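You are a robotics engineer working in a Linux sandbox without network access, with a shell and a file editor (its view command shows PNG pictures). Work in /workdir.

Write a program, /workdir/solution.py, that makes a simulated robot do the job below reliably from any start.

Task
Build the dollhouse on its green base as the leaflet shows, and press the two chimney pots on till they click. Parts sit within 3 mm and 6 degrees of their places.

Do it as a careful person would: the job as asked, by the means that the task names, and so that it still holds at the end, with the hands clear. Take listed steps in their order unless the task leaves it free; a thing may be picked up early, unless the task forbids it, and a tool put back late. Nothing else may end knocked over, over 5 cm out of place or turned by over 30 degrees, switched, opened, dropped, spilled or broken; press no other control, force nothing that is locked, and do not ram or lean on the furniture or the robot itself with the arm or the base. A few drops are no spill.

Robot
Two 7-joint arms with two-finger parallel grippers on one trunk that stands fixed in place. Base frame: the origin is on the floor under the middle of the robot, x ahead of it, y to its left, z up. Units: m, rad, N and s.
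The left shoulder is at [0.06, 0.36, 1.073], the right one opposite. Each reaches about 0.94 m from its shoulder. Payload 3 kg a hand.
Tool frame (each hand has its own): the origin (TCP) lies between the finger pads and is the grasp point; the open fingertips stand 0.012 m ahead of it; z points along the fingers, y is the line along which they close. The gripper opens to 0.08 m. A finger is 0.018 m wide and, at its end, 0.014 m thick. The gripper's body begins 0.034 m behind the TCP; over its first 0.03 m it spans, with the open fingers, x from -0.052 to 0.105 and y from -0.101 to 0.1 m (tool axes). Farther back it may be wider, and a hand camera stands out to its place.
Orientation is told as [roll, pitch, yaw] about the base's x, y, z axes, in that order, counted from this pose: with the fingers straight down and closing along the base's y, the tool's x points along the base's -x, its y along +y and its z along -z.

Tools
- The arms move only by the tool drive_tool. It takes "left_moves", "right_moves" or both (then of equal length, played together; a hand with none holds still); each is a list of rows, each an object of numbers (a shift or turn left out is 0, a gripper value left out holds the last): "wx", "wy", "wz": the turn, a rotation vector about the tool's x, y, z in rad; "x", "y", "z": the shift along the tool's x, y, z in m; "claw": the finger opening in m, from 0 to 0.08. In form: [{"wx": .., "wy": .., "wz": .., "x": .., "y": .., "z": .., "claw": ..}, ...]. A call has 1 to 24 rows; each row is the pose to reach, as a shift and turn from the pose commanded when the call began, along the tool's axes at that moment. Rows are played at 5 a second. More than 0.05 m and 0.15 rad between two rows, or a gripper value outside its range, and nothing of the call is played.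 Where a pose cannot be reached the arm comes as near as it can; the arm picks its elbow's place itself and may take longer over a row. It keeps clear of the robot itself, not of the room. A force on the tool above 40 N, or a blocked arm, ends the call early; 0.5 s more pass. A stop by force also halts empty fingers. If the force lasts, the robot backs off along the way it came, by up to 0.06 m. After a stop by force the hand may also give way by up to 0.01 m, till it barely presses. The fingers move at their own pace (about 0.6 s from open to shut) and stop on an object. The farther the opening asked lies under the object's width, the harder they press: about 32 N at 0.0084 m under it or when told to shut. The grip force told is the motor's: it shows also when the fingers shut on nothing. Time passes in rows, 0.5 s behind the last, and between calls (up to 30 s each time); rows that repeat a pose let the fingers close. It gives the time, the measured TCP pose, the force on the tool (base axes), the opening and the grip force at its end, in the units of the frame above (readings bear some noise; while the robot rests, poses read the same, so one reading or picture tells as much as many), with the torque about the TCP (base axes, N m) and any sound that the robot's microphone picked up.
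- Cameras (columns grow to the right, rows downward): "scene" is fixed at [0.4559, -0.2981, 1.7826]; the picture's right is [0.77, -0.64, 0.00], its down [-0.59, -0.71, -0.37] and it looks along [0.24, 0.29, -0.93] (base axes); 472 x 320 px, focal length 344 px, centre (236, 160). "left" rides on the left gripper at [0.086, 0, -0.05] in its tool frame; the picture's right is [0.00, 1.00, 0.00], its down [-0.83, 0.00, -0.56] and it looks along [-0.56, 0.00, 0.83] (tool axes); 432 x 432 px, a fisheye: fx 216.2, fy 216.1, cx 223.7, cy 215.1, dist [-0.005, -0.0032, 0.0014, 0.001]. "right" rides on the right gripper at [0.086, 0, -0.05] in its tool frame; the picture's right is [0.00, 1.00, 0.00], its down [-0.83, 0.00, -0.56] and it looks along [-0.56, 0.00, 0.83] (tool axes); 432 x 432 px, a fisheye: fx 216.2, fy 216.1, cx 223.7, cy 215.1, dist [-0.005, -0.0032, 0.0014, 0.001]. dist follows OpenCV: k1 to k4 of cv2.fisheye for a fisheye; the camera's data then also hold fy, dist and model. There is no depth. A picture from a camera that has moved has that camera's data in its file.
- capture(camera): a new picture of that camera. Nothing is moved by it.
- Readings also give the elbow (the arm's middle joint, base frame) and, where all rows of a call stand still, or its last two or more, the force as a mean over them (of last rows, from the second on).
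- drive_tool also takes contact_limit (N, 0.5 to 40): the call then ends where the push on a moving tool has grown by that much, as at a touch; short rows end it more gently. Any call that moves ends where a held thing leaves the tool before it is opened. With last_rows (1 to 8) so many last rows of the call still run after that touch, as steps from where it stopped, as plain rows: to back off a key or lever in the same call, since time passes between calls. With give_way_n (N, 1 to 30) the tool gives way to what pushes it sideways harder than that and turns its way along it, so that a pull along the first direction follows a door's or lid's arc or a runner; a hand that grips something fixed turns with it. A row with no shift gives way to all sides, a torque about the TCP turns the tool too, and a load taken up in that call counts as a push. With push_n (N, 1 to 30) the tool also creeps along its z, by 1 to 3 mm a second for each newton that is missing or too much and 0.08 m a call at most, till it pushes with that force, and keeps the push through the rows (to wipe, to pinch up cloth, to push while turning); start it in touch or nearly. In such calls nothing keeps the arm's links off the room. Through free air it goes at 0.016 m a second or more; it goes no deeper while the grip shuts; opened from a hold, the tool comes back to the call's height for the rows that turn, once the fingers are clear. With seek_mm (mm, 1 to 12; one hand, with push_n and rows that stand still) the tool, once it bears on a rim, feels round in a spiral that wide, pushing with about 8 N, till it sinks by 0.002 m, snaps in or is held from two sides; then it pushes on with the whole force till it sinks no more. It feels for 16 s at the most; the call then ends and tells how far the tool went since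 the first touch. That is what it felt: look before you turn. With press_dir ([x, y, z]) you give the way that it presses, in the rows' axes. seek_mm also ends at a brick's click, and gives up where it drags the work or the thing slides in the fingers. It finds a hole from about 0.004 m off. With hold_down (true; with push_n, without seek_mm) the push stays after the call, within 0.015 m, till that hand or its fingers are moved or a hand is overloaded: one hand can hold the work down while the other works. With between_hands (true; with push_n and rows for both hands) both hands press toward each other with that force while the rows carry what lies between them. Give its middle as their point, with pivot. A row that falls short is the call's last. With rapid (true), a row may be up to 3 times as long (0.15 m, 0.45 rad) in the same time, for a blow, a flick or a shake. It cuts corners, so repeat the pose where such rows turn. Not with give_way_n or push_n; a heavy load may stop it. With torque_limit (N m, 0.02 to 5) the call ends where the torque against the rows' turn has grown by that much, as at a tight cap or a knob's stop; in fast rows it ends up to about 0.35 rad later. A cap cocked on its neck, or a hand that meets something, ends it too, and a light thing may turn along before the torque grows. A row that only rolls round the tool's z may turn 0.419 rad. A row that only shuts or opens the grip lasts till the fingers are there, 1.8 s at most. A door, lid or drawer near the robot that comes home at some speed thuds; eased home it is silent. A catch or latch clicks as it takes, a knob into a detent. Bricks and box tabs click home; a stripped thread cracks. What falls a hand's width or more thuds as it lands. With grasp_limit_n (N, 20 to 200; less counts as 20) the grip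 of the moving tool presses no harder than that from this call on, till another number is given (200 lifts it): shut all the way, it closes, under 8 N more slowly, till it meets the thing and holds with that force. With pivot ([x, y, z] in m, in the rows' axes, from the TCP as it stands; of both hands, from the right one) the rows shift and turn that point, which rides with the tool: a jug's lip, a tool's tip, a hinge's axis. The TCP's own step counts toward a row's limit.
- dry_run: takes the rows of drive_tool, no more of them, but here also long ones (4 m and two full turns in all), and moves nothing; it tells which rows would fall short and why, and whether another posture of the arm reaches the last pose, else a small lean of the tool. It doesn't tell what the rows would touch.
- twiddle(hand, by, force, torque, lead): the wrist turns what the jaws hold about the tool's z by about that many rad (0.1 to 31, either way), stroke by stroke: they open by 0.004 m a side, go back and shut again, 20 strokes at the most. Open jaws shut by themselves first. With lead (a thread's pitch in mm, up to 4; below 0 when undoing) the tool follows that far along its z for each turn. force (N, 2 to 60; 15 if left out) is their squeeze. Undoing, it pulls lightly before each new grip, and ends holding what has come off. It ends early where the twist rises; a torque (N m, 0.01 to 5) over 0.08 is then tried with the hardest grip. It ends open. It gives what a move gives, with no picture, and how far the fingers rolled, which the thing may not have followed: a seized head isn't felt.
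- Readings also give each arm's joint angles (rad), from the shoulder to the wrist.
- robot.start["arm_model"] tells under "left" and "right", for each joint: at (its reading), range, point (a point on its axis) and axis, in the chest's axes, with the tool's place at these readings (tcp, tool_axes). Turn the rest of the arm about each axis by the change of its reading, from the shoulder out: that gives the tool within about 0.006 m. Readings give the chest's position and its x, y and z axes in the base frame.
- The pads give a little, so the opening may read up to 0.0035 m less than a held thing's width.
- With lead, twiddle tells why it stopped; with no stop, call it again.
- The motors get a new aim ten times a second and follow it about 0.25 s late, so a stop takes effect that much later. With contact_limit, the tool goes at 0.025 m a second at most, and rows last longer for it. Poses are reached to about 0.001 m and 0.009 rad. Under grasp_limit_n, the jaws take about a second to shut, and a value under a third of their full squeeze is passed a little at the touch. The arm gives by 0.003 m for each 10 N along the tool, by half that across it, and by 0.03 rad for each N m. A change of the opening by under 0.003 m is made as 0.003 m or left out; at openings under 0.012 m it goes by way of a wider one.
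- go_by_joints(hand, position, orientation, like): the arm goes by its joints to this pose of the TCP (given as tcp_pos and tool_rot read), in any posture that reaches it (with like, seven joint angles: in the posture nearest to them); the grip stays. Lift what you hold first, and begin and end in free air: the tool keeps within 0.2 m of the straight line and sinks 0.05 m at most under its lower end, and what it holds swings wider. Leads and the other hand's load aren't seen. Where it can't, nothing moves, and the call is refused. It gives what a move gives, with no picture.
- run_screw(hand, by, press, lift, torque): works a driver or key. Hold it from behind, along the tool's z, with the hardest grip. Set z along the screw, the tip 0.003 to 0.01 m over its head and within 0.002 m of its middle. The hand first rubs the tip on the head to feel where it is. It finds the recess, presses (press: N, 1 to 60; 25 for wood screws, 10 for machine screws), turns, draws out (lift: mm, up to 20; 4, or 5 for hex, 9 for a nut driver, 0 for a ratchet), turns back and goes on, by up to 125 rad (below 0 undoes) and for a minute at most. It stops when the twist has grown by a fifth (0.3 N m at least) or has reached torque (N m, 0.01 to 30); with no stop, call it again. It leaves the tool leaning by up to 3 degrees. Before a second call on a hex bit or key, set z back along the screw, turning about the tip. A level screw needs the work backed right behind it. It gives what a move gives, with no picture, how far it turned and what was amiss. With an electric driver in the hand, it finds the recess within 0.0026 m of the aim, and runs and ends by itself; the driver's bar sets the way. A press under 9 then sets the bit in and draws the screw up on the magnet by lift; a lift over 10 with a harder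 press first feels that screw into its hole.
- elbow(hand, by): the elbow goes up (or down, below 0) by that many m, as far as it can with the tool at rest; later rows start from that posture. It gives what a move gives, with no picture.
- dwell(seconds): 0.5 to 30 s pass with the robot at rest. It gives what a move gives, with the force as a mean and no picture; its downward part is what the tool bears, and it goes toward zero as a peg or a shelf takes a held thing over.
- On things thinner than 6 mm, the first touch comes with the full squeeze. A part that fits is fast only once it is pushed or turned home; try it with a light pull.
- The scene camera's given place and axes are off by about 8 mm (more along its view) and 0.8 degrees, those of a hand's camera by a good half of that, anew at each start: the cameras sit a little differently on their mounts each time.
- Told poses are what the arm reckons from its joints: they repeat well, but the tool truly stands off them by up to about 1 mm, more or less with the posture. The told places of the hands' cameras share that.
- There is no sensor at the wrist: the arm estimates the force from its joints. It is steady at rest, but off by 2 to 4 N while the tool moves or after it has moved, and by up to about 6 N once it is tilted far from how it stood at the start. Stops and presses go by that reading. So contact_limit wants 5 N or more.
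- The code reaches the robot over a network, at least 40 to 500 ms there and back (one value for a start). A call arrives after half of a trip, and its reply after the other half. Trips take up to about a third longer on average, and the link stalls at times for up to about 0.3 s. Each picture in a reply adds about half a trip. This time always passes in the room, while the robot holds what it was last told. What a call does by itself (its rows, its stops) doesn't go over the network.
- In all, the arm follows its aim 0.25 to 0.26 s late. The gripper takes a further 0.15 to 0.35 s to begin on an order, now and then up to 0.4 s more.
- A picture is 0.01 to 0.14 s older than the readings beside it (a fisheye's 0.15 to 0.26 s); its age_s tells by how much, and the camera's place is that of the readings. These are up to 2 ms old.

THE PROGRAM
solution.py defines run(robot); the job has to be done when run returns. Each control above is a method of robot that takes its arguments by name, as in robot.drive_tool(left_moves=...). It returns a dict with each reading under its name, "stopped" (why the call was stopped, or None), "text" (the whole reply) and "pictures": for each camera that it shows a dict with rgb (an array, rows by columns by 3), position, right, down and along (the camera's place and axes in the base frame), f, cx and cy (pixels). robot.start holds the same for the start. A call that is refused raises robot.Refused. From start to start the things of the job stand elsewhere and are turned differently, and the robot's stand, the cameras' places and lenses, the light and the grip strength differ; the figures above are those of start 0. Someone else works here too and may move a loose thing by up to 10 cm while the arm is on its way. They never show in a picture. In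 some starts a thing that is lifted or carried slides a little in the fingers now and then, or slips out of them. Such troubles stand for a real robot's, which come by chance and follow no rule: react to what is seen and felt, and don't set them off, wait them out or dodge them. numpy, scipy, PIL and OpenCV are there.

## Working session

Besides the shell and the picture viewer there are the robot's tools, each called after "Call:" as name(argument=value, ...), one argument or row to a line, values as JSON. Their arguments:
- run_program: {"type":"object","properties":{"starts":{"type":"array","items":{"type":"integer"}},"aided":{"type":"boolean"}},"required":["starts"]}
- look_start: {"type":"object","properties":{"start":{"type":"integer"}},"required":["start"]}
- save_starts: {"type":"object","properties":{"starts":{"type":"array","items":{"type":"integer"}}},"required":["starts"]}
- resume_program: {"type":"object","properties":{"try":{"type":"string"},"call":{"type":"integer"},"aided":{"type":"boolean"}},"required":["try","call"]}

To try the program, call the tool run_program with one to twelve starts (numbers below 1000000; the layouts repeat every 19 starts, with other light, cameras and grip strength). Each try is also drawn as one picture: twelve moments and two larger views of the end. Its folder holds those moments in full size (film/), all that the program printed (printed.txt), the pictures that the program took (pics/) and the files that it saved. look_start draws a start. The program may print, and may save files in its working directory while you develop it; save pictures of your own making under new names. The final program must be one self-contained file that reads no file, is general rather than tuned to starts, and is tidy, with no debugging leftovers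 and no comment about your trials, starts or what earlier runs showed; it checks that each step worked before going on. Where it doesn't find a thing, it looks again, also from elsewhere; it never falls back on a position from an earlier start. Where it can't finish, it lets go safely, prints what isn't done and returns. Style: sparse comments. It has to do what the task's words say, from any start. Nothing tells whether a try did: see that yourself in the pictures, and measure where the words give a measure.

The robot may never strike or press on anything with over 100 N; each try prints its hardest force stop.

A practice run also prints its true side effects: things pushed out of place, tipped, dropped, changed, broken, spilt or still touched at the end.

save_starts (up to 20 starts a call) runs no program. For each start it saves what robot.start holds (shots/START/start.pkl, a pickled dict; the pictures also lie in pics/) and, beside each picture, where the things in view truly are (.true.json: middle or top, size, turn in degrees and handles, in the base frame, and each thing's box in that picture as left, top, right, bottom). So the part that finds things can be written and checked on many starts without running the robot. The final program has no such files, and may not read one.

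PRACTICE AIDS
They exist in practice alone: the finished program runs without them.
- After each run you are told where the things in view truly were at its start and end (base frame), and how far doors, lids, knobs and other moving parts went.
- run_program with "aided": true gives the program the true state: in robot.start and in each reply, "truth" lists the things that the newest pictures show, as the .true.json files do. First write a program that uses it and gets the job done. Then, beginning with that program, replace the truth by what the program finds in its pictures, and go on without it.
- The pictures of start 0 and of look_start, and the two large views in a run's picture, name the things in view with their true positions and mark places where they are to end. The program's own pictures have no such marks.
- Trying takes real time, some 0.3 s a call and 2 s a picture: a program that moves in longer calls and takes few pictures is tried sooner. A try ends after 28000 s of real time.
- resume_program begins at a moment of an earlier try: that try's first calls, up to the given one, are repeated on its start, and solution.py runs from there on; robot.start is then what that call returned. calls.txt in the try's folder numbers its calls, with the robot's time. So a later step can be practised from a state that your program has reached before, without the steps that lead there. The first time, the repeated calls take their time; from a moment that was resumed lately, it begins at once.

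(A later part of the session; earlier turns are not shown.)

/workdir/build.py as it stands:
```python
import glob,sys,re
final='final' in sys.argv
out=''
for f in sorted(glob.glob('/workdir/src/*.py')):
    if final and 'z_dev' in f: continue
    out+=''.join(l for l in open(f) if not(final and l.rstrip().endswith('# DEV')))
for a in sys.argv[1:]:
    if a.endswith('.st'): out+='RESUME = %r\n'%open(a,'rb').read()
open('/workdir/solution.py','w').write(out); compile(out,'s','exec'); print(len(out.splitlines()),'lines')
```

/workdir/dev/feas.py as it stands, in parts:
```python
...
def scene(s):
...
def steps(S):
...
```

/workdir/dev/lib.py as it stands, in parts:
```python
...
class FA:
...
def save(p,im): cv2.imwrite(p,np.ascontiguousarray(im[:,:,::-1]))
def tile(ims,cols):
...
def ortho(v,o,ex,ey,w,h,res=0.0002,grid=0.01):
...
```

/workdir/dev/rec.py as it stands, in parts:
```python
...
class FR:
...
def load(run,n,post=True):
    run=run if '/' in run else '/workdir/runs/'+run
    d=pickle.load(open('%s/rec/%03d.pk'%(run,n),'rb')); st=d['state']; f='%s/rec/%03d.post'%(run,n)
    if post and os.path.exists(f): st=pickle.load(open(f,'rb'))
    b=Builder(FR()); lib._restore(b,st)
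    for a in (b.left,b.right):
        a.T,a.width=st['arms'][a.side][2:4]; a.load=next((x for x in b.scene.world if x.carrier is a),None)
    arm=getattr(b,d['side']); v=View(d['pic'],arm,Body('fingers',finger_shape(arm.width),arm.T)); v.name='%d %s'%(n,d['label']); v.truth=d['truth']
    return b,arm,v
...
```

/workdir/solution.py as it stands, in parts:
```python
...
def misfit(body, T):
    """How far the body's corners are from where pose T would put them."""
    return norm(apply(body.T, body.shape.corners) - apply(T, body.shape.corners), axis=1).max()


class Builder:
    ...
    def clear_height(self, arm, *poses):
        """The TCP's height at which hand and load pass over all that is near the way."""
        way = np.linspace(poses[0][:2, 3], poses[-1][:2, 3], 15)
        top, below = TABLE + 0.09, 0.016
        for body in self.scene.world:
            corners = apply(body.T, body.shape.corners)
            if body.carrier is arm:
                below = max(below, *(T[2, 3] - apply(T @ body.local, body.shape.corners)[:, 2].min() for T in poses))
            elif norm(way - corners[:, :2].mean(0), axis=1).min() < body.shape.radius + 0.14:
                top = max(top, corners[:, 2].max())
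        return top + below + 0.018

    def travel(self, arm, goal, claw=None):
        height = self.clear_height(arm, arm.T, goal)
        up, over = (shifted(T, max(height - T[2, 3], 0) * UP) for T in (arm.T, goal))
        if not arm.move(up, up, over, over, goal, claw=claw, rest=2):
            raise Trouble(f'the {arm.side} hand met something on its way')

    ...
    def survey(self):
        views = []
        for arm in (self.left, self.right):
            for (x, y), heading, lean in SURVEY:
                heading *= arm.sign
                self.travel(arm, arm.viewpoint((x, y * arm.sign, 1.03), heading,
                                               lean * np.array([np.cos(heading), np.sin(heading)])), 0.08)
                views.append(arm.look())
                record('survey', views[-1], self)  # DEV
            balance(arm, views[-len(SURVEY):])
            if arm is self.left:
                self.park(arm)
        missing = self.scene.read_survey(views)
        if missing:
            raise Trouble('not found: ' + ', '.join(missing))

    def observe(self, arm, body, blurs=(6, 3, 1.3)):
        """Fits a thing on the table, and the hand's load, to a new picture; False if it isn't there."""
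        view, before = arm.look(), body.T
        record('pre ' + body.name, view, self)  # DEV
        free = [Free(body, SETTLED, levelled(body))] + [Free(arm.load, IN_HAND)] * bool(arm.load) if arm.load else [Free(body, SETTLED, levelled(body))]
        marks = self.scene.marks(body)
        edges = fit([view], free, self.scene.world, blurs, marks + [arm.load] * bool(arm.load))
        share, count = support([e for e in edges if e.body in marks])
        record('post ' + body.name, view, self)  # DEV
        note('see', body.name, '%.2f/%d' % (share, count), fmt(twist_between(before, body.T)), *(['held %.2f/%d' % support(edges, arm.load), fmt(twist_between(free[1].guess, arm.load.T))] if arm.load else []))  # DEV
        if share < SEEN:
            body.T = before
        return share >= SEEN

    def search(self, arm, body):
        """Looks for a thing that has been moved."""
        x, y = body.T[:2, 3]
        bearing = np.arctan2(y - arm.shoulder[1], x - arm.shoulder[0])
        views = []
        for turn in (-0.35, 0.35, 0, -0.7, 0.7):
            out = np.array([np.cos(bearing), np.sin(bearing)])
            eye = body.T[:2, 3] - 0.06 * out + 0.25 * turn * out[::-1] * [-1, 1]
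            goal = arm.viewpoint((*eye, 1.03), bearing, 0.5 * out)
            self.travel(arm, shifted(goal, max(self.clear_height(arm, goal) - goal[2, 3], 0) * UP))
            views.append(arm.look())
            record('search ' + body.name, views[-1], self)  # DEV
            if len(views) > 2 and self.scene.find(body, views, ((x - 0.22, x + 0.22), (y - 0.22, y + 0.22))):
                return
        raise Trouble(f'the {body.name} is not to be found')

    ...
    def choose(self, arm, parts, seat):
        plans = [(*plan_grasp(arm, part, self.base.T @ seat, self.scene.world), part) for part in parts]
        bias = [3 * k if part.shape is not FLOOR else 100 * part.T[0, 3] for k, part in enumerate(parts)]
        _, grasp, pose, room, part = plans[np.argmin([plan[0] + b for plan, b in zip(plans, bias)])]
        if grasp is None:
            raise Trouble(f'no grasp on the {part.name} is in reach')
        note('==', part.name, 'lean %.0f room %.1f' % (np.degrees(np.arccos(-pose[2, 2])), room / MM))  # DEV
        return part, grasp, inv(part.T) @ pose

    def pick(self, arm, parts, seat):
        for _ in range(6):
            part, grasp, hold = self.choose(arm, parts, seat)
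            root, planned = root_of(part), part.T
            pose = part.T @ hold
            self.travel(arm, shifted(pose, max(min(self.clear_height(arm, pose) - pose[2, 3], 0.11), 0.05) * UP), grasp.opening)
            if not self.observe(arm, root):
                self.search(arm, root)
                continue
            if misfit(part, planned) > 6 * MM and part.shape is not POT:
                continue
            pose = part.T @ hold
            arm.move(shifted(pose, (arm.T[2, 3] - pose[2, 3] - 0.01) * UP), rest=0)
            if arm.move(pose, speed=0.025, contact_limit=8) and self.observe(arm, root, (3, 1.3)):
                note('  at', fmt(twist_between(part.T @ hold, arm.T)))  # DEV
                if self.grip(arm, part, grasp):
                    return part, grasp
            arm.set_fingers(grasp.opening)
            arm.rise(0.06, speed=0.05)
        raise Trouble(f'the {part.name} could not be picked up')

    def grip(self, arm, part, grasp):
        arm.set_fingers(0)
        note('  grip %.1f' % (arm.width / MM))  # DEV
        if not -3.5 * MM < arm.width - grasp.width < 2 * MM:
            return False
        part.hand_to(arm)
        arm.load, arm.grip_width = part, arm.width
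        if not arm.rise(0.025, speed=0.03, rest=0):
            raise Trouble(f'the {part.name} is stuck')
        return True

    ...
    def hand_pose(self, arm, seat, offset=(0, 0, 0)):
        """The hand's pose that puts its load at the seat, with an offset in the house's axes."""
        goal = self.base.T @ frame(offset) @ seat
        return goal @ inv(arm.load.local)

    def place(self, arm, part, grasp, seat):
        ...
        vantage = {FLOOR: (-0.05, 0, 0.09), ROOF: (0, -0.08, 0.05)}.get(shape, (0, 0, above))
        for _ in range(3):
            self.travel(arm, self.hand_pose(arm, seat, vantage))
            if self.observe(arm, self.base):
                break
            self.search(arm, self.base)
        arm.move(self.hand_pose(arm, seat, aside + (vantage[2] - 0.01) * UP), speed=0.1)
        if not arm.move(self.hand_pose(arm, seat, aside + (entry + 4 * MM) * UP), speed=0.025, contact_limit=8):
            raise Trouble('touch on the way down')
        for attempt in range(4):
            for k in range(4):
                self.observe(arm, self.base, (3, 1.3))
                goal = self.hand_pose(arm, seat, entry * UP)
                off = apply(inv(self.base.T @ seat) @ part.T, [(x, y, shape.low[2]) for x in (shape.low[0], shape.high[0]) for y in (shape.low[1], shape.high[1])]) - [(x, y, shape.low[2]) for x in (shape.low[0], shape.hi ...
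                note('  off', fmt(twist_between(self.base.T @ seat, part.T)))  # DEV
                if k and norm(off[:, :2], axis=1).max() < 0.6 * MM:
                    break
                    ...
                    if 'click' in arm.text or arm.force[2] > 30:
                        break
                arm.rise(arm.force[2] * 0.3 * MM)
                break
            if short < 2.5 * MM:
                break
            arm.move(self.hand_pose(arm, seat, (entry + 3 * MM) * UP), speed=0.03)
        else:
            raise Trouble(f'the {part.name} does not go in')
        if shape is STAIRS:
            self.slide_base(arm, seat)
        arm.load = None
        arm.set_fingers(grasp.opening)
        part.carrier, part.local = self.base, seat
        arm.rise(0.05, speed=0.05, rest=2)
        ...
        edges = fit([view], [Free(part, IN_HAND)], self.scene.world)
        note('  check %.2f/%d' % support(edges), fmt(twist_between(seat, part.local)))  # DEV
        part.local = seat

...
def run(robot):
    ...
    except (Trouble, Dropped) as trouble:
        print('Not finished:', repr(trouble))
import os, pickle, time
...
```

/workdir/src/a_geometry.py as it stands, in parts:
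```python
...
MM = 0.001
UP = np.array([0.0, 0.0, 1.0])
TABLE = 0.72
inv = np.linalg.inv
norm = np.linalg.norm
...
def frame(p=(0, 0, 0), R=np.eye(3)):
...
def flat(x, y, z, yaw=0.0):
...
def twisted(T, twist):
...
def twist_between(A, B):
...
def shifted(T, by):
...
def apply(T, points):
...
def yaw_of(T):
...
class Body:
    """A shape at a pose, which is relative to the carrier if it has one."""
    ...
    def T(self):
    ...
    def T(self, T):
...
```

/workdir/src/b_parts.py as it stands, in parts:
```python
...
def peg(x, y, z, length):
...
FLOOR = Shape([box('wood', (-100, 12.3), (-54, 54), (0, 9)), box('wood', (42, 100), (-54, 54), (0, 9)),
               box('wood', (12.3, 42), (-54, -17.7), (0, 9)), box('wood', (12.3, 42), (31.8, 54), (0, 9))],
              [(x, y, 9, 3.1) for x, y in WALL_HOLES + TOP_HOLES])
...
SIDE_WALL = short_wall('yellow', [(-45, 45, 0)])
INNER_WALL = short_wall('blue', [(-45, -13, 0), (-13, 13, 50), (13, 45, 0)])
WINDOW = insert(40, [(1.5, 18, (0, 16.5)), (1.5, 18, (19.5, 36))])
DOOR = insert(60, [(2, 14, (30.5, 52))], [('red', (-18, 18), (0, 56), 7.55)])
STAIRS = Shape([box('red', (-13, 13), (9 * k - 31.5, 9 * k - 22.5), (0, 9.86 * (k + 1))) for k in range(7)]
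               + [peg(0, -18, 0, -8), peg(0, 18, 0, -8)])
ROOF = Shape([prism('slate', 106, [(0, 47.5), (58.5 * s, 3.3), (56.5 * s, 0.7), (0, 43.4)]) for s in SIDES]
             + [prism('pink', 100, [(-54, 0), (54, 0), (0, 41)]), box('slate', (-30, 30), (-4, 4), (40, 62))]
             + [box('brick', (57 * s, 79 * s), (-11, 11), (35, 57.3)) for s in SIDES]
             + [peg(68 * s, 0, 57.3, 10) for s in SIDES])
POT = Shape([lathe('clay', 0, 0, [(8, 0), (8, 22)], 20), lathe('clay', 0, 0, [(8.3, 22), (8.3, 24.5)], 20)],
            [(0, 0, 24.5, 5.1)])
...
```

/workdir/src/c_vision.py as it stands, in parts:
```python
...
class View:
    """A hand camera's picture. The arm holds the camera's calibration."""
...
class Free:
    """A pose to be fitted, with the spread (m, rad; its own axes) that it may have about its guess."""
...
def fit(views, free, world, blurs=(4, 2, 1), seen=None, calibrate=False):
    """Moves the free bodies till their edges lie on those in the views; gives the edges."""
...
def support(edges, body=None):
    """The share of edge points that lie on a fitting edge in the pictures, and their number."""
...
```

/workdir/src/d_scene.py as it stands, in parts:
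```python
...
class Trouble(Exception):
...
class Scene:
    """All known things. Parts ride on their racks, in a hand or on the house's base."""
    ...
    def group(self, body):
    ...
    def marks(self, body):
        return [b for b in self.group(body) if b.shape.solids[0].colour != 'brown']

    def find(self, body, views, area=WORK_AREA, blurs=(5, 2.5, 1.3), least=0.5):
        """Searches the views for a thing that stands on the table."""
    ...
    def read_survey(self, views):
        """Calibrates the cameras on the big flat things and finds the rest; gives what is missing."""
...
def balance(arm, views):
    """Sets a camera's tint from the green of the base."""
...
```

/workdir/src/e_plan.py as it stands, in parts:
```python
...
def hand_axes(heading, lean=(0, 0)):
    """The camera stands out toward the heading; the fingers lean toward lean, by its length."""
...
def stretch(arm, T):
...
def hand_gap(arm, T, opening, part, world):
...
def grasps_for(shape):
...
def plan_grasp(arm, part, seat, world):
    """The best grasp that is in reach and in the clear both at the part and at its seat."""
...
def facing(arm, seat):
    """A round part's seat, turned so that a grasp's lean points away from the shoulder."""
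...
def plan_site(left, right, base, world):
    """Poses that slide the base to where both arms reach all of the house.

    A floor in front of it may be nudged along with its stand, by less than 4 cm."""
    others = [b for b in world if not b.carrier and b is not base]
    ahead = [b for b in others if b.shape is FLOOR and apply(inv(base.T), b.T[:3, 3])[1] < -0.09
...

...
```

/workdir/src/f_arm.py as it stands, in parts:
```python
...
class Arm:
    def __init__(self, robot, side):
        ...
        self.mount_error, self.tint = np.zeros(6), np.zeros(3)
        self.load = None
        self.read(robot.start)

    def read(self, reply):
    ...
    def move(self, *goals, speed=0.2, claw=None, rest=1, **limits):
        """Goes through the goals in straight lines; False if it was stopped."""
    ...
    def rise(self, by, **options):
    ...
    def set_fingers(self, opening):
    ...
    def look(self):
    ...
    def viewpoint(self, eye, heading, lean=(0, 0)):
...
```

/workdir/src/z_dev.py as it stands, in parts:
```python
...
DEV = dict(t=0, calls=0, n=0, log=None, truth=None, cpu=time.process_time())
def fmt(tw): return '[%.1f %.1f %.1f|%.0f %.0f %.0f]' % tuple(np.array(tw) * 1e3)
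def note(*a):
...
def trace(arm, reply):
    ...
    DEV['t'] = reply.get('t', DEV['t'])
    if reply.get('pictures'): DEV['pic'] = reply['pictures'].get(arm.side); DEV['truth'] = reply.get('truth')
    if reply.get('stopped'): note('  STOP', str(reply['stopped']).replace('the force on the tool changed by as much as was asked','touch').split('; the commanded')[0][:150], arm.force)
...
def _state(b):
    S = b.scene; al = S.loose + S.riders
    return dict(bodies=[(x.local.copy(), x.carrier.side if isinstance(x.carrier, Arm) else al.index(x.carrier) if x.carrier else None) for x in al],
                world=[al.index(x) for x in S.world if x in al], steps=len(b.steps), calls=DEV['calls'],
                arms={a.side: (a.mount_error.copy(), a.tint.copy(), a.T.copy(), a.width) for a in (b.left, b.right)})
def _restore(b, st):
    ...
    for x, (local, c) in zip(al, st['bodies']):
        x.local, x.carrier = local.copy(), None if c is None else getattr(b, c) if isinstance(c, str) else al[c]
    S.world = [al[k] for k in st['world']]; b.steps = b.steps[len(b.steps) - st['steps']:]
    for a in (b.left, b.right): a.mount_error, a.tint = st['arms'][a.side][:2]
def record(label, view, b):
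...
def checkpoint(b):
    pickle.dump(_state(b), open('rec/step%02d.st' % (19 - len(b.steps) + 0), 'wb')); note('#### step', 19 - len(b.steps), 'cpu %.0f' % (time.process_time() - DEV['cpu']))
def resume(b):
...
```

```bash
cd /workdir; python - <<'E'
p='src/b_parts.py'; s=open(p).read()
s=s.replace("[peg(0, -18, 0, -8), peg(0, 18, 0, -8)])","[peg(0, -20, 0, -8), peg(0, 16, 0, -8)])")
open(p,'w').write(s)
p='src/f_arm.py'; s=open(p).read()
s=s.replace("        self.load = None\n","        self.load, self.hold = None, Body('hold', None, carrier=self)\n")
open(p,'w').write(s)
p='src/z_dev.py'; s=open(p).read()
s=s.replace("x.carrier.side if isinstance(x.carrier, Arm) else","x.carrier.carrier.side if x.carrier in (b.left.hold, b.right.hold) else")
s=s.replace("getattr(b, c) if isinstance(c, str)","getattr(b, c).hold if isinstance(c, str)")
s=s.replace("a.T.copy(), a.width)","a.T.copy(), a.width, a.hold.local.copy())")
s=s.replace("a.mount_error, a.tint = st['arms'][a.side][:2]","a.mount_error, a.tint = st['arms'][a.side][:2]; a.hold.local = st['arms'][a.side][4]")
s=s.replace("19 - len(b.steps) + 0","18 - len(b.steps)").replace("19 - len(b.steps)","18 - len(b.steps)")
open(p,'w').write(s)
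p='dev/rec.py'; s=open(p).read()
s=s.replace("x.carrier is a)","x.carrier is a.hold)")
open(p,'w').write(s)
p='src/d_scene.py'; s=open(p).read()
s=s.replace("""        return [b for b in self.group(body) if b.shape.solids[0].colour != 'brown']""","""        \"\"\"The parts of a group that tell its pose; racks are too faint and inserts sit loosely.\"\"\"
        vague = ('brown', 'white') if body is self.base else ('brown',)
        return [b for b in self.group(body) if b.shape.solids[0].colour not in vague]""")
open(p,'w').write(s)
E
cat > src/g_task.py <<'E'
# ---------------------------------------------------------------- building

SURVEY = [((0.60, 0.41), np.pi, 0), ((0.60, 0.25), np.pi, 0), ((0.58, 0.06), np.pi - 0.3, 0), ((0.70, 0.18), np.pi / 2, 0),
          ((0.74, 0.03), -0.3, 0.36), ((0.79, 0.23), 0, 0.4), ((0.80, 0.41), 0, 0.4)]
SETTLED = (0.006, 0.006, 0.0007, 0.003, 0.003, 0.05)
SEATED = (0.002, 0.002, 0.002, 0.02, 0.02, 0.02)
SLIDES = np.array([1, 0, 1, 0, 1, 0])
NEW_HOLD, KNOWN_HOLD = (0.0015, 0.0005, 0.001, 0.004, 0.012, 0.005), (0.0004, 0.0005, 0.0003, 0.004, 0.002, 0.005)
ENTRY = {DOOR: 0.064, WINDOW: 0.044, FLOOR: 0.007, POT: 0.010}
PROBES = np.array([(0, 0), (0, 0), (1, 0), (-1, 0), (0, 1), (0, -1), (1, 1), (-1, -1), (1, -1), (-1, 1)]) * 1.4 * MM


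def mm(x, y, z):
    return frame(np.array([x, y, z]) * MM)


def root_of(body):
    return root_of(body.carrier) if body.carrier else body


def levelled(body):
    return flat(*body.T[:2, 3], body.level, yaw_of(body.T))


def misfit(body, T):
    """How far the body's corners are from where pose T would put them."""
    return norm(apply(body.T, body.shape.corners) - apply(T, body.shape.corners), axis=1).max()


def between_pads(T):
    """What is left of a deviation in the tool's frame once the pads have centred the part."""
    return twisted(np.eye(4), twist_between(np.eye(4), T) * SLIDES)


class Builder:
    def __init__(self, robot):
        self.left, self.right = Arm(robot, 'left'), Arm(robot, 'right')
        self.scene = scene = Scene()
        self.base = scene.base
        left, right = self.left, self.right
        self.steps = [(right, [scene.stairs], mm(27, -2, 18))]
        for z, wall in ((18, scene.door_wall), (97, scene.window_wall)):
            self.steps += [(left, [wall], mm(0, 46, z)),
                           (left, [scene.door], mm(-48, 46, z + 10)) if wall is scene.door_wall
                           else (left, scene.windows, mm(-48, 46, z + 30)),
                           (left, scene.windows, mm(48, 46, z + 30)),
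                           (left, scene.side_walls, mm(91, -4, z)), (left, scene.side_walls, mm(-91, -4, z)),
                           (left, scene.inner_walls, mm(0, -4, z)), (right, scene.floors, mm(0, 0, z + 70))]
        self.steps += [(right, [scene.roof], mm(0, 0, 176))] + [(right, scene.pots, mm(x, 0, 233.3)) for x in (-68, 68)]

    def build(self):
        if not resume(self):  # DEV
            pass  # DEV
        self.scene.world or self.survey()
        while self.steps:
            checkpoint(self)  # DEV
            arm, kind, seat = self.steps[0]
            self.park(self.left if arm is self.right else self.right)
            part, grasp = self.pick(arm, [p for p in kind if p.carrier is not self.base], seat)
            self.place(arm, part, grasp, seat)
            self.steps.pop(0)
        self.park(self.right)

    # ---- getting about

    def clear_height(self, arm, *poses):
        """The TCP's height at which hand and load pass over all that is near the way."""
        way = np.linspace(poses[0][:2, 3], poses[-1][:2, 3], 15)
        top, below = TABLE + 0.09, 0.016
        for body in self.scene.world:
            corners = apply(body.T, body.shape.corners)
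            if body is arm.load:
                below = max(below, *(T[2, 3] - apply(T @ inv(arm.T), corners)[:, 2].min() for T in poses))
            elif norm(way - corners[:, :2].mean(0), axis=1).min() < body.shape.radius + 0.14:
                top = max(top, corners[:, 2].max())
        return top + below + 0.018

    def travel(self, arm, goal, claw=None):
        height = self.clear_height(arm, arm.T, goal)
        up, over = (shifted(T, max(height - T[2, 3], 0) * UP) for T in (arm.T, goal))
        if not arm.move(up, up, over, over, goal, claw=claw, rest=2):
            raise Trouble(f'the {arm.side} hand met something on its way')

    def park(self, arm):
        goal = frame((0.48, 0.40 * arm.sign, 1.0), hand_axes(0.6 * arm.sign))
        if norm(arm.T[:3, 3] - goal[:3, 3]) > 0.02:
            self.travel(arm, goal)

    # ---- looking

    def survey(self):
        views = []
        for arm in (self.left, self.right):
            for (x, y), heading, lean in SURVEY:
                heading *= arm.sign
                self.travel(arm, arm.viewpoint((x, y * arm.sign, 1.03), heading,
                                               lean * np.array([np.cos(heading), np.sin(heading)])), 0.08)
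                views.append(arm.look())
                record('survey', views[-1], self)  # DEV
            balance(arm, views[-len(SURVEY):])
            if arm is self.left:
                self.park(arm)
        missing = self.scene.read_survey(views)
        if missing:
            raise Trouble('not found: ' + ', '.join(missing))

    def observe(self, arm, body, hold=KNOWN_HOLD):
        """Fits a thing on the table, and the hand's load, to a new picture; False if it has moved."""
        view, before, world = arm.look(), body.T, self.scene.world
        record('pre ' + body.name, view, self)  # DEV
        edges = fit([view], [Free(body, SETTLED, levelled(body))], world, (5, 2.5, 1.3), self.scene.marks(body))
        there = support(edges)[0] > 0.42 and misfit(body, before) < 6 * MM
        txt = ['see', body.name, '%.2f/%d' % support(edges), fmt(twist_between(before, body.T))]  # DEV
        if not there:
            body.T = before
        if arm.load:
            free = Free(arm.hold, hold, arm.T @ between_pads(arm.hold.local))
            edges = fit([view], [free], world, (5, 2.5, 1.3), [arm.load])
            txt += ['held %.2f/%d' % support(edges), fmt(twist_between(np.eye(4), arm.hold.local))]  # DEV
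        record('post', view, self)  # DEV
        note(*txt)  # DEV
        return there

    def search(self, arm, body):
        """Looks for a thing that has been moved."""
        x, y = body.T[:2, 3]
        bearing = np.arctan2(y - arm.shoulder[1], x - arm.shoulder[0])
        views = []
        for turn in (-0.35, 0.35, 0, -0.7, 0.7):
            out = np.array([np.cos(bearing), np.sin(bearing)])
            eye = body.T[:2, 3] - 0.06 * out + 0.25 * turn * out[::-1] * [-1, 1]
            goal = arm.viewpoint((*eye, 1.03), bearing, 0.5 * out)
            self.travel(arm, shifted(goal, max(self.clear_height(arm, goal) - goal[2, 3], 0) * UP))
            views.append(arm.look())
            record('search ' + body.name, views[-1], self)  # DEV
            if len(views) > 2 and self.scene.find(body, views, ((x - 0.22, x + 0.22), (y - 0.22, y + 0.22))):
                note('  found', body.name, 'moved by', np.round((body.T[:2, 3] - [x, y]) / MM))  # DEV
                return
        raise Trouble(f'the {body.name} is not to be found')

    # ---- picking

    def choose(self, arm, parts, seat):
        plans = [(*plan_grasp(arm, part, self.base.T @ seat, self.scene.world), part) for part in parts]
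        bias = [3 * k if part.shape is not FLOOR else 100 * part.T[0, 3] for k, part in enumerate(parts)]
        _, grasp, pose, room, part = plans[np.argmin([plan[0] + b for plan, b in zip(plans, bias)])]
        if grasp is None:
            raise Trouble(f'no grasp on the {part.name} is in reach')
        note('==', part.name, 'lean %.0f room %.1f' % (np.degrees(np.arccos(-pose[2, 2])), room / MM))  # DEV
        return part, grasp, inv(part.T) @ pose

    def pick(self, arm, parts, seat):
        for _ in range(6):
            part, grasp, hold = self.choose(arm, parts, seat)
            root, pose = root_of(part), part.T @ hold
            self.travel(arm, shifted(pose, np.clip(self.clear_height(arm, pose) - pose[2, 3], 0.05, 0.11) * UP), grasp.opening)
            if not self.observe(arm, root):
                self.search(arm, root)
                continue
            pose = part.T @ hold
            arm.move(shifted(pose, (arm.T[2, 3] - pose[2, 3] - 0.01) * UP), rest=0)
            if arm.move(pose, speed=0.025, contact_limit=8) and self.observe(arm, root):
                if self.grip(arm, part, grasp, hold):
                    return part, grasp
            arm.set_fingers(grasp.opening)
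            arm.rise(0.06, speed=0.05)
        raise Trouble(f'the {part.name} could not be picked up')

    def grip(self, arm, part, grasp, hold):
        arm.set_fingers(0)
        note('  grip %.1f' % (arm.width / MM), fmt(twist_between(arm.T, part.T @ hold)))  # DEV
        if not -3.5 * MM < arm.width - grasp.width < 2 * MM:
            return False
        arm.hold.local = between_pads(inv(arm.T) @ part.T @ hold)
        part.carrier, part.local = arm.hold, inv(grasp.pose)
        arm.load, arm.grip_width = part, arm.width
        if not arm.rise(0.025, speed=0.03, rest=0):
            raise Trouble(f'the {part.name} is stuck')
        return True

    # ---- placing

    def hand_pose(self, arm, seat, offset=(0, 0, 0)):
        """The hand's pose that puts its load at the seat, with an offset in the house's axes."""
        return self.base.T @ frame(offset) @ seat @ inv(arm.hold.local @ arm.load.local)

    def offsets(self, part, seat):
        """Where the part's lower corners are, counted from their seated places in the house's axes."""
        low, high = part.shape.low, part.shape.high
        corners = [(x, y, low[2]) for x in (low[0], high[0]) for y in (low[1], high[1])]
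        return apply(inv(self.base.T) @ part.T, corners) - apply(seat, corners)

    def place(self, arm, part, grasp, seat):
        shape = part.shape
        if shape is POT:
            seat = inv(self.base.T) @ facing(arm, self.base.T @ seat)
        entry = ENTRY.get(shape, 0.008)
        aside = np.array([0, -3 * MM * (shape in (SIDE_WALL, INNER_WALL)), 0])
        goal = self.hand_pose(arm, seat)
        above = max(self.clear_height(arm, goal) - goal[2, 3], entry + 0.025)
        vantage = {FLOOR: (-0.05, 0, 0.09), ROOF: (0, -0.08, 0.05)}.get(shape, (0, 0, above))
        for _ in range(3):
            self.travel(arm, self.hand_pose(arm, seat, vantage))
            if self.observe(arm, self.base, NEW_HOLD):
                break
            self.search(arm, self.base)
        arm.move(self.hand_pose(arm, seat, aside + (above - 0.008) * UP), speed=0.1)
        if not arm.move(self.hand_pose(arm, seat, aside + (entry + 9 * MM) * UP), speed=0.025, contact_limit=8):
            raise Trouble('touch on the way down')
        for probe in PROBES:
            probe = np.r_[probe, 0]
            self.align(arm, seat, probe + (entry + 3 * MM) * UP)
            arm.move(self.hand_pose(arm, seat, probe + (grasp.early - 1 * MM) * UP), speed=0.01, contact_limit=8)
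            height = self.offsets(part, seat)[:, 2].mean()
            note('  height %.1f' % (height / MM), arm.force)  # DEV
            if shape is POT:
                for _ in range(10):
                    arm.rise(-1.5 * MM, speed=0.01)
                    note('  press', fmt(twist_between(self.base.T @ seat, part.T)), arm.force)  # DEV
                    if 'click' in arm.text or arm.force[2] > 30:
                        break
                arm.rise(arm.force[2] * 0.3 * MM)
                break
            if height < grasp.early + 2.5 * MM:
                break
            arm.move(self.hand_pose(arm, seat, probe + (entry + 6 * MM) * UP), speed=0.03)
        else:
            raise Trouble(f'the {part.name} does not go in')
        if shape is STAIRS:
            self.slide_base(arm, seat)
        arm.load = None
        arm.set_fingers(grasp.opening)
        part.carrier, part.local = self.base, seat
        arm.rise(0.05, speed=0.05, rest=2)
        self.observe(arm, self.base)
        view = arm.look()
        edges = fit([view], [Free(part, SEATED)], self.scene.world)
        note('  check %.2f/%d' % support(edges), fmt(twist_between(seat, part.local)))  # DEV
        part.local = seat

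    def align(self, arm, seat, offset):
        for _ in range(4):
            goal = self.hand_pose(arm, seat, offset)
            arm.move(shifted(goal, 6 * MM * UP), goal, speed=0.03, rest=2)
            self.observe(arm, self.base)
            note('  off', fmt(twist_between(self.base.T @ seat, arm.load.T)))  # DEV
            if norm((self.offsets(arm.load, seat) - offset)[:, :2], axis=1).max() < 0.7 * MM:
                return

    def slide_base(self, arm, seat):
        hold = inv(self.base.T) @ arm.T
        path = plan_site(self.left, self.right, self.base, [b for b in self.scene.world if b is not arm.load])
        ok = arm.move(*[T @ hold for T in path[2:-1:2] + path[-2:]], speed=0.03)
        note('  slide', ok, len(path), fmt(twist_between(self.base.T, path[-1])), arm.force)  # DEV
        self.base.T = arm.T @ inv(hold)


def run(robot):
    builder = Builder(robot)
    try:
        builder.build()
    except (Trouble, Dropped) as trouble:
        print('Not finished:', repr(trouble))
E
sed -i 's/for b in world if not b.carrier and b is not base/for b in world if not b.carrier and b is not base/' src/e_plan.py; python build.py
```

```text
1165 lines
```

Call:
run_program(
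  starts=[0,21],
  aided=true,
)

```text
start 0: the program ran to its end; ended at 535 s after 304 calls; force stops 0; side effects: none; picture: runs/015_start0/film.png
truly, at the start (base frame, m): house base middle [0.821, -0.037, 0.729], turned -92.0 degrees; staircase middle [0.894, -0.455, 0.764], turned -87.0 degrees; door wall middle [0.845, 0.292, 0.769], turned -92.0 degrees; toy door middle [0.786, 0.396, 0.756], turned -92.0 degrees; toy window middle [0.784, 0.328, 0.746], turned -92.0 degrees; side wall middle [0.638, 0.399, 0.769], turned 4.0 degrees; inner wall middle [0.64, 0.361, 0.769], turned 4.0 degrees; side wall middle [0.643, 0.323, 0.769], turned 4.0 degrees; house floor middle [0.66, -0.05, 0.742], turned -95.0 degrees; window wall middle [0.895, 0.291, 0.769], turned -92.0 degrees; toy window middle [0.781, 0.261, 0.746], turned -92.0 degrees; toy window middle [0.779, 0.193, 0.746], turned -92.0 degrees; side wall middle [0.645, 0.285, 0.769], turned 4.0 degrees; inner wall middle [0.648, 0.247, 0.769], turned 4.0 degrees; side wall middle [0.65, 0.209, 0.769], turned 4.0 degrees; house floor middle [0.817, -0.265, 0.742], turned -90.0 degrees
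truly, at the end (base frame, m): house base middle [0.757, 0.034, 0.729], turned -92.0 degrees; staircase middle [0.755, 0.007, 0.768], turned -92.0 degrees; door wall middle [0.804, 0.032, 0.773], turned -92.0 degrees; toy window middle [0.803, -0.016, 0.865], turned -92.0 degrees; side wall middle [0.757, 0.124, 0.852], turned -2.0 degrees; inner wall middle [0.754, 0.033, 0.852], turned -1.0 degrees; side wall middle [0.752, -0.057, 0.852], turned -1.0 degrees; house floor middle [0.648, -0.046, 0.742], turned -81.0 degrees; window wall middle [0.805, 0.032, 0.852], turned -92.0 degrees; toy window middle [0.806, 0.079, 0.865], turned -91.0 degrees; side wall middle [0.757, 0.125, 0.773], turned -2.0 degrees; inner wall middle [0.754, 0.034, 0.773], turned -1.0 degrees; side wall middle [0.751, -0.057, 0.773], turned -2.0 degrees; house floor middle [0.759, 0.033, 0.813], turned -92.0 degrees; house roof middle [0.659, -0.28, 0.767], turned -88.0 degrees; chimney pot middle [0.818, -0.484, 0.732], turned -85.0 degrees
Not finished: Trouble('no grasp on the floor is in reach')

start 21: the program ran to its end; ended at 508 s after 235 calls; force stops 0; side effects: none; picture: runs/015_start21/film.png
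truly, at the start (base frame, m): house base middle [0.815, -0.023, 0.729], turned -94.0 degrees; staircase middle [0.849, -0.452, 0.764], turned -90.0 degrees; door wall middle [0.835, 0.303, 0.769], turned -93.0 degrees; toy door middle [0.777, 0.408, 0.756], turned -93.0 degrees; toy window middle [0.773, 0.34, 0.746], turned -93.0 degrees; side wall middle [0.621, 0.402, 0.769], turned 14.0 degrees; inner wall middle [0.631, 0.365, 0.769], turned 14.0 degrees; side wall middle [0.64, 0.328, 0.769], turned 14.0 degrees; house floor middle [0.625, 0.03, 0.742], turned -102.0 degrees; window wall middle [0.885, 0.3, 0.769], turned -93.0 degrees; toy window middle [0.77, 0.272, 0.746], turned -93.0 degrees; toy window middle [0.767, 0.204, 0.746], turned -93.0 degrees; side wall middle [0.649, 0.291, 0.769], turned 14.0 degrees; inner wall middle [0.659, 0.254, 0.769], turned 14.0 degrees; side wall middle [0.668, 0.217, 0.769], turned 14.0 degrees; house floor middle [0.821, -0.259, 0.742], turned -86.0 degrees
truly, at the end (base frame, m): house base middle [0.753, 0.024, 0.729], turned -101.0 degrees; staircase middle [0.746, -0.003, 0.768], turned -102.0 degrees; door wall middle [0.799, 0.015, 0.773], turned -101.0 degrees; toy door middle [0.808, 0.062, 0.776], turned -102.0 degrees; toy window middle [0.809, 0.061, 0.865], turned -102.0 degrees; side wall middle [0.621, 0.401, 0.769], turned 14.0 degrees; inner wall middle [0.631, 0.365, 0.769], turned 14.0 degrees; side wall middle [0.64, 0.328, 0.769], turned 14.0 degrees; house floor middle [0.754, 0.024, 0.812], turned -101.0 degrees; window wall middle [0.799, 0.015, 0.852], turned -102.0 degrees; toy window middle [0.789, -0.033, 0.786], turned -102.0 degrees; toy window middle [0.767, 0.204, 0.746],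 turned -93.0 degrees; side wall middle [0.768, 0.113, 0.773], turned -12.0 degrees; inner wall middle [0.75, 0.024, 0.773], turned -11.0 degrees; side wall middle [0.732, -0.065, 0.773], turned -11.0 degrees; house floor middle [0.821, -0.259, 0.742], turned -86.0 degrees
Not finished: Trouble('no grasp on the window is in reach')
```

```bash
cd /workdir; cat > dev/brief.sh <<'E'
#!/bin/bash
# brief log: one line per step
awk '/####/{printf "\n"; next} /find /{next} /==/{printf "%s %s %s%s L%s r%s:", $2,$3,$5,($6=="lean"?"":substr($6,1,1)),$(NF-2),$NF; next}
/ see /{ for(i=4;i<=NF;i++) if($i ~ /^0\.[0-9][0-9]\//){printf " %s%s",($(i-1)=="held"?"h":""),substr($i,3,2)}; next}
/ off /{printf " o"; next} / grip /{printf " G%s",$5; next} / height /{printf " H%s",$5; next} / check /{ $1=$2=$3=$4=""; sub(/^ +/,""); printf " C%s",$0; next} / press /{printf " p"; next}
{ $1=$2=$3=""; sub(/^ +/,""); printf " <%s>",substr($0,1,110)}' /workdir/runs/$1/log.txt; echo
E
chmod +x dev/brief.sh; dev/brief.sh 015_start0; dev/brief.sh 015_start21
```

```text
c29 v13 staircase L25 r9.3: 76 79 G25.8 86 h77 85 h72 o 85 h71 o H-0.9 <slide True 31 [-68.8 -66.0 -0.1|1 -1 -0] [0.4 3.3 0.4]> 77 C0.62/62 [-0.0 -0.2 -1.3|-0 -3 -13]
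c52 v19 doorw L15 r6.7: 72 67 G59.2 75 h72 77 h71 o H-0.1 73 C0.74/261 [0.1 0.3 -0.1|6 -1 -0]
c70 v24 door L9 r2.8: 69 61 G43.5 66 h63 68 h64 o 68 h65 o H16.5 71 C0.75/95 [-0.5 -0.0 -1.3|3 1 -4]
c91 v30 window L21 r1.6: 76 65 G43.9 70 h75 73 h76 o H17.7 67 C0.74/60 [-0.8 0.6 -1.1|17 2 -3]
c109 v35 sidew L15 r6.0: 79 74 G8.2 69 h76 63 h73 o H1.6 68 C0.74/89 [0.1 0.4 0.5|4 -1 1]
c127 v40 sidew L15 r6.0: 79 74 G8.2 72 h74 62 h69 o H0.6 68 C0.76/85 [0.1 0.3 -0.9|8 -1 2]
c145 v45 innerw L0 r5.5: 79 77 G8.2 72 h73 64 h63 o 63 h63 o H0.2 69 C0.64/79 [-0.0 0.2 -0.5|6 0 9]
c166 v51 floor L0 r7.4: 87 80 G35.4 63 h78 66 h70 o 69 h70 o H-0.1 78 C0.81/266 [0.1 -0.0 -0.1|-1 -2 -0]
c187 v57 windoww L25 r15.1: 72 73 G59.5 67 h71 65 h69 o H-0.1 61 C0.72/221 [0.2 0.0 -0.4|4 -3 0]
c205 v62 window L9 r2.8: 73 63 G43.5 62 h73 63 h74 o 63 h74 o 65 h72 o H16.4 64 C0.76/79 [0.7 -0.7 -1.4|1 -0 9]
c227 v69 window L18 r1.8: 75 65 G43.5 63 h70 62 h72 o H16.0 63 C0.77/73 [0.4 0.2 -1.2|28 1 0]
c245 v74 sidew L15 r6.0: 73 72 G8.2 69 h76 66 h65 o 67 h67 o H0.8 68 C0.71/85 [0.3 1.3 1.2|10 -2 3]
c265 v80 sidew L15 r6.0: 77 73 G8.2 72 h76 60 h60 o H-0.2 70 C0.74/85 [-0.4 -0.6 0.5|-13 1 -2]
c283 v85 innerw L15 r16.4: 79 78 G8.2 72 h75 61 h64 o 63 h65 o H1.1 67 C0.68/85 [-0.1 -0.8 0.6|-6 1 6]


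c29 v13 staircase L25 r15.2: 79 83 G25.9 86 h83 84 h76 o H-0.6 <slide True 26 [-42.9 -66.5 -0.0|1 0 -140] [-1.2 -1.6 0.9]> 80 C0.67/51 [-0.2 -0.0 -1.2|2 3 -7]
c50 v18 doorw L15 r6.7: 68 67 G59.2 72 h69 70 h68 o 65 h67 o 70 h69 o 67 h68 o H0.4 70 C0.71/263 [0.2 0.2 -0.0|4 -1 -1]
c74 v26 door L9 r2.7: 67 58 G43.7 67 h61 65 h63 o 68 h64 o H15.4 68 C0.75/96 [-0.8 -0.7 -1.3|-2 3 -2]
c95 v32 window L12 r2.1: 73 68 G43.7 67 h68 67 h71 o H15.6 71 C0.73/75 [0.6 -0.0 -1.0|9 -3 -6]
c113 v37 sidew L15 r6.0: 76 73 G8.1 68 h73 62 h71 o 63 h69 o 64 h68 o 63 h72 o H1.3 66 C0.69/85 [0.3 0.5 0.6|3 -2 7]
c137 v45 sidew L15 r6.0: 76 72 G8.1 69 h72 61 h67 o 60 h69 o 61 h68 o H1.0 66 C0.73/83 [0.0 0.8 0.0|6 -0 -1]
c159 v52 innerw L0 r5.5: 76 75 G8.1 70 h72 64 h53 o H0.1 65 C0.64/75 [0.1 -0.1 -0.8|4 1 -5]
c178 v57 floor L0 r9.8: 84 76 G35.5 75 h80 77 h76 o H0.2 79 C0.81/330 [-0.0 -0.0 0.0|2 -1 0]
c197 v62 windoww L20 r16.0: 69 71 G59.6 61 h72 64 h68 o 64 h66 o H-0.2 63 C0.70/241 [0.2 -0.0 -0.3|4 -2 -0]
c217 v68 window L9 r2.8: 64 53 G43.7 61 h72 61 h70 o H15.9 63 C0.73/76 [0.3 0.1 -1.5|7 0 -1]
```

View /workdir/runs/015_start0/film.png

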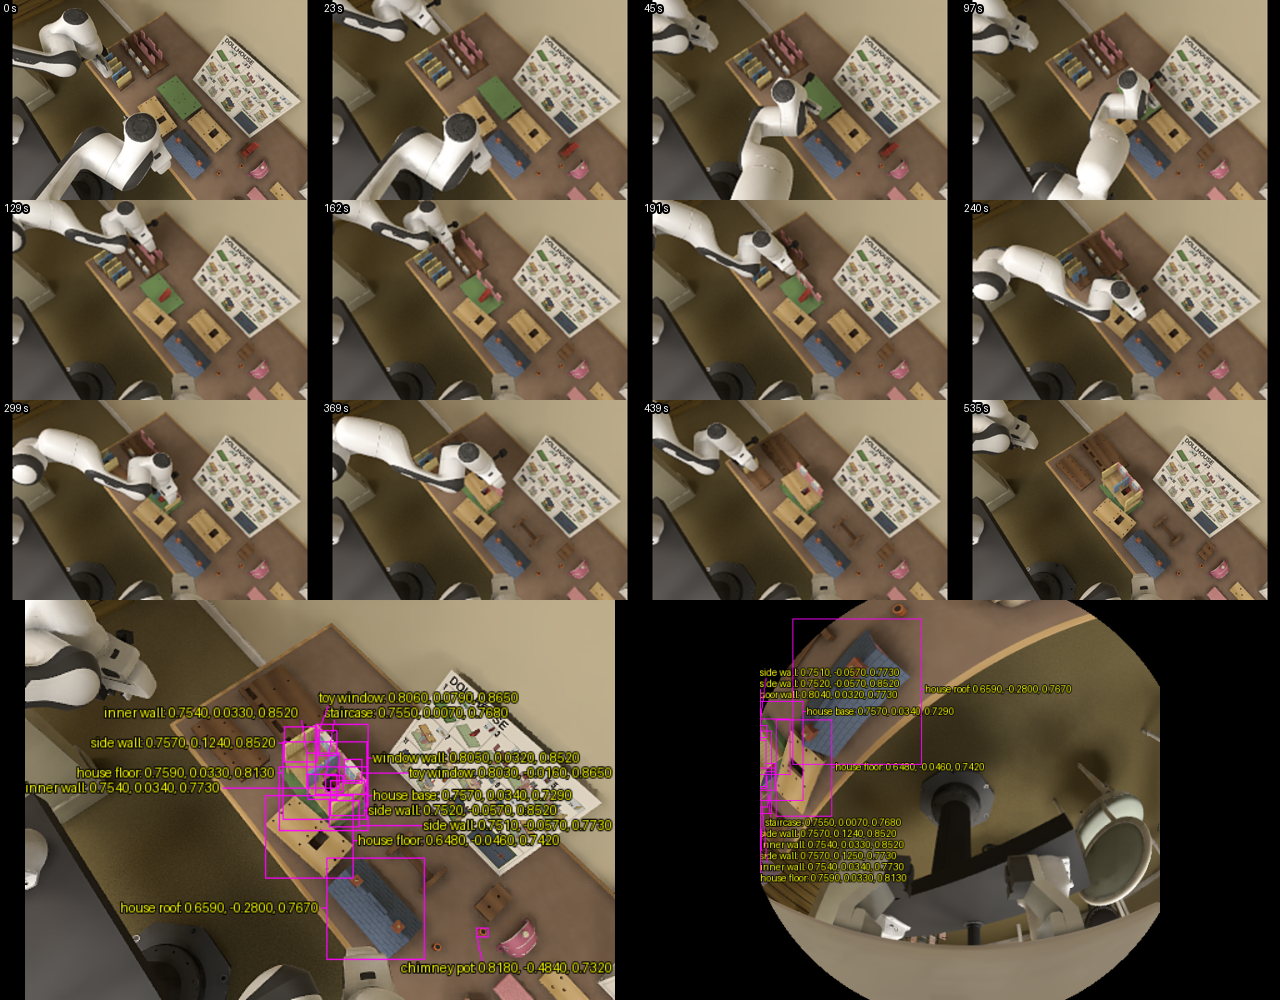

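```bash
cd /workdir/dev; cat >> rec.py <<'E'
E
cat > why.py <<'E'
from rec import *
def at(run,k):
    b=Builder(FR()); lib._restore(b,pickle.load(open('/workdir/runs/%s/rec/step%02d.st'%(run,k),'rb'))); return b
def why(b,arm,part,seat,every=1):
    W=b.scene.world; seat=b.base.T@seat
    for g in grasps_for(part.shape)[::every]:
        o=[]
        for T in (part.T@g.approach,shifted(seat,g.early*UP)@g.pose):
            gs=[(hand_gap(arm,T,g.opening,part,[x]),x.name) for x in W if x is not part]; m=min(gs)
            o.append('reach %.0f gap %.1f %-12s'%(stretch(arm,T)*1e3,m[0]*1e3,m[1]))
        print('lean %2.0f'%np.degrees(np.arccos(-g.pose[2,2])),g.pose[:3,3]*1e3,*o)
if __name__=='__main__':
    b=at('015_start21',3); why(b,b.left,b.scene.windows[0],b.steps[0][2],2)
    b=at('015_start21',9); why(b,b.left,b.scene.windows[0],b.steps[0][2],2)
    b=at('015_start0',7); why(b,b.right,min(b.scene.floors,key=lambda f:f.T[0,3]),b.steps[0][2])
E
python why.py
```

```text
lean  0 [ 0.  0. 39.] reach 643 gap 2.3 window wall  reach 742 gap 2.2 door wall   
lean  6 [ 0.  0. 39.] reach 624 gap 2.8 side wall    reach 723 gap 2.5 door wall   
lean 12 [ 0.  0. 39.] reach 607 gap -3.4 side wall    reach 705 gap 2.4 door wall   
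lean 18 [ 0.  0. 39.] reach 593 gap -3.8 side wall    reach 688 gap 1.8 door wall   
lean 24 [ 0.  0. 39.] reach 581 gap -4.9 side wall    reach 674 gap 1.4 door wall   
lean 30 [ 0.  0. 39.] reach 571 gap -5.0 side wall    reach 662 gap 1.1 door wall   
lean 36 [ 0.  0. 39.] reach 565 gap -5.6 side wall    reach 653 gap 1.0 door wall   
lean 42 [ 0.  0. 39.] reach 562 gap -6.0 side wall    reach 646 gap 1.1 door wall   
lean  0 [ 0.  0. 39.] reach 644 gap -5.9 side wall    reach 720 gap 2.2 window wall 
lean  6 [ 0.  0. 39.] reach 625 gap -6.3 floor        reach 699 gap 2.6 window wall 
lean 12 [ 0.  0. 39.] reach 608 gap -6.0 floor        reach 679 gap 2.4 window wall 
lean 18 [ 0.  0. 39.] reach 593 gap -6.0 floor        reach 661 gap 1.8 window wall 
lean 24 [ 0.  0. 39.] reach 581 gap -6.3 floor        reach 644 gap 1.4 window wall 
lean 30 [ 0.  0. 39.] reach 572 gap -5.9 side wall    reach 630 gap 1.1 window wall 
lean 36 [ 0.  0. 39.] reach 565 gap -6.5 floor        reach 618 gap 1.0 window wall 
lean 42 [ 0.  0. 39.] reach 562 gap -5.8 side wall    reach 609 gap 1.1 window wall 
lean  0 [ 27.   -35.85  11.  ] reach 557 gap -5.4 side wall    reach 671 gap 9.8 staircase   
lean  5 [ 27.   -35.85  11.  ] reach 549 gap -3.0 side wall    reach 662 gap 9.1 staircase   
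lean 10 [ 27.   -35.85  11.  ] reach 542 gap -2.7 roof         reach 654 gap 8.7 staircase   
lean 15 [ 27.   -35.85  11.  ] reach 535 gap -5.1 roof         reach 647 gap 8.7 staircase   
```

```bash
cd /workdir/dev; cat > t1.py <<'E'
from lib import *
DEV['quiet']=True
out={}
for s in range(19):
    st=pickle.load(open(f'../shots/{s}/start.pkl','rb')); vs=[View(st['pictures'][k],FA()) for k in('left','right')]
    for v in vs: balance(v.arm,[v])
    S=Scene(); ok=S.find(S.roof,vs[1:],((0.54,0.8),(-0.45,-0.1)),(8,4,2),0.3); ps=[]
    for p in S.pots:
        if S.find(p,vs[1:],((0.56,0.9),(-0.56,-0.35)),(4,2),0.4): ps.append(p.T)
    out[s]=(S.roof.T if ok else None,ps); print(s,ok,S.roof.T[:2,3]*1e3,round(np.degrees(yaw_of(S.roof.T))),*[p[:2,3]*1e3 for p in ps])
pickle.dump(out,open('roofs.pk','wb'))
E
python t1.py; python rec.py 015_start0 s3 raw 52 53 | tail -1
```

```text
0 True [ 653.4  -285.76] -88
1 True [ 662.91 -263.52] -97 [ 643.3  -425.52]
2 True [ 684.41 -268.03] -90 [ 729.71 -450.26] [ 629.75 -414.2 ]
3 True [ 641.54 -260.12] -98
4 True [ 639.83 -244.48] -97 [ 693.07 -408.11]
5 True [ 667.69 -279.36] -98
6 True [ 640.73 -258.33] -102
7 True [ 647.09 -267.72] -90
8 True [ 671.23 -276.08] -95
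9 True [ 671.04 -242.68] -95
10 True [ 641.23 -281.55] -92
11 True [ 636.84 -255.6 ] -91
12 True [ 659.8  -285.58] -93
13 True [ 629.65 -274.6 ] -92 [ 700.64 -440.85]
14 True [ 648.18 -264.52] -82
15 True [ 627.35 -278.78] -83
16 True [ 632.79 -278.83] -96
17 True [ 663.28 -287.92] -95
18 True [ 646.12 -260.84] -88 [ 631.91 -419.23] [ 696.42 -405.92]
```

```bash
cd /workdir/dev; cat > t2.py <<'E'
from rec import *
# top views of the emptied floor stand
b0,_,_=load('015_start0',30); F=max(b0.scene.floors,key=lambda f:f.T[0,3]).T
ims=[]
for n in (54,55,75,76,77,78):
    b,arm,v=load('015_start0',n)
    ims.append(cv2.convertScaleAbs(ortho(v,apply(F,[-0.12,0.07,0]),F[:3,0],-F[:3,1],0.24,0.14,0.0004,0.01),alpha=2))
save('../v/b.png',tile(ims,3))
E
python t2.py
```

```text
(no output)
```

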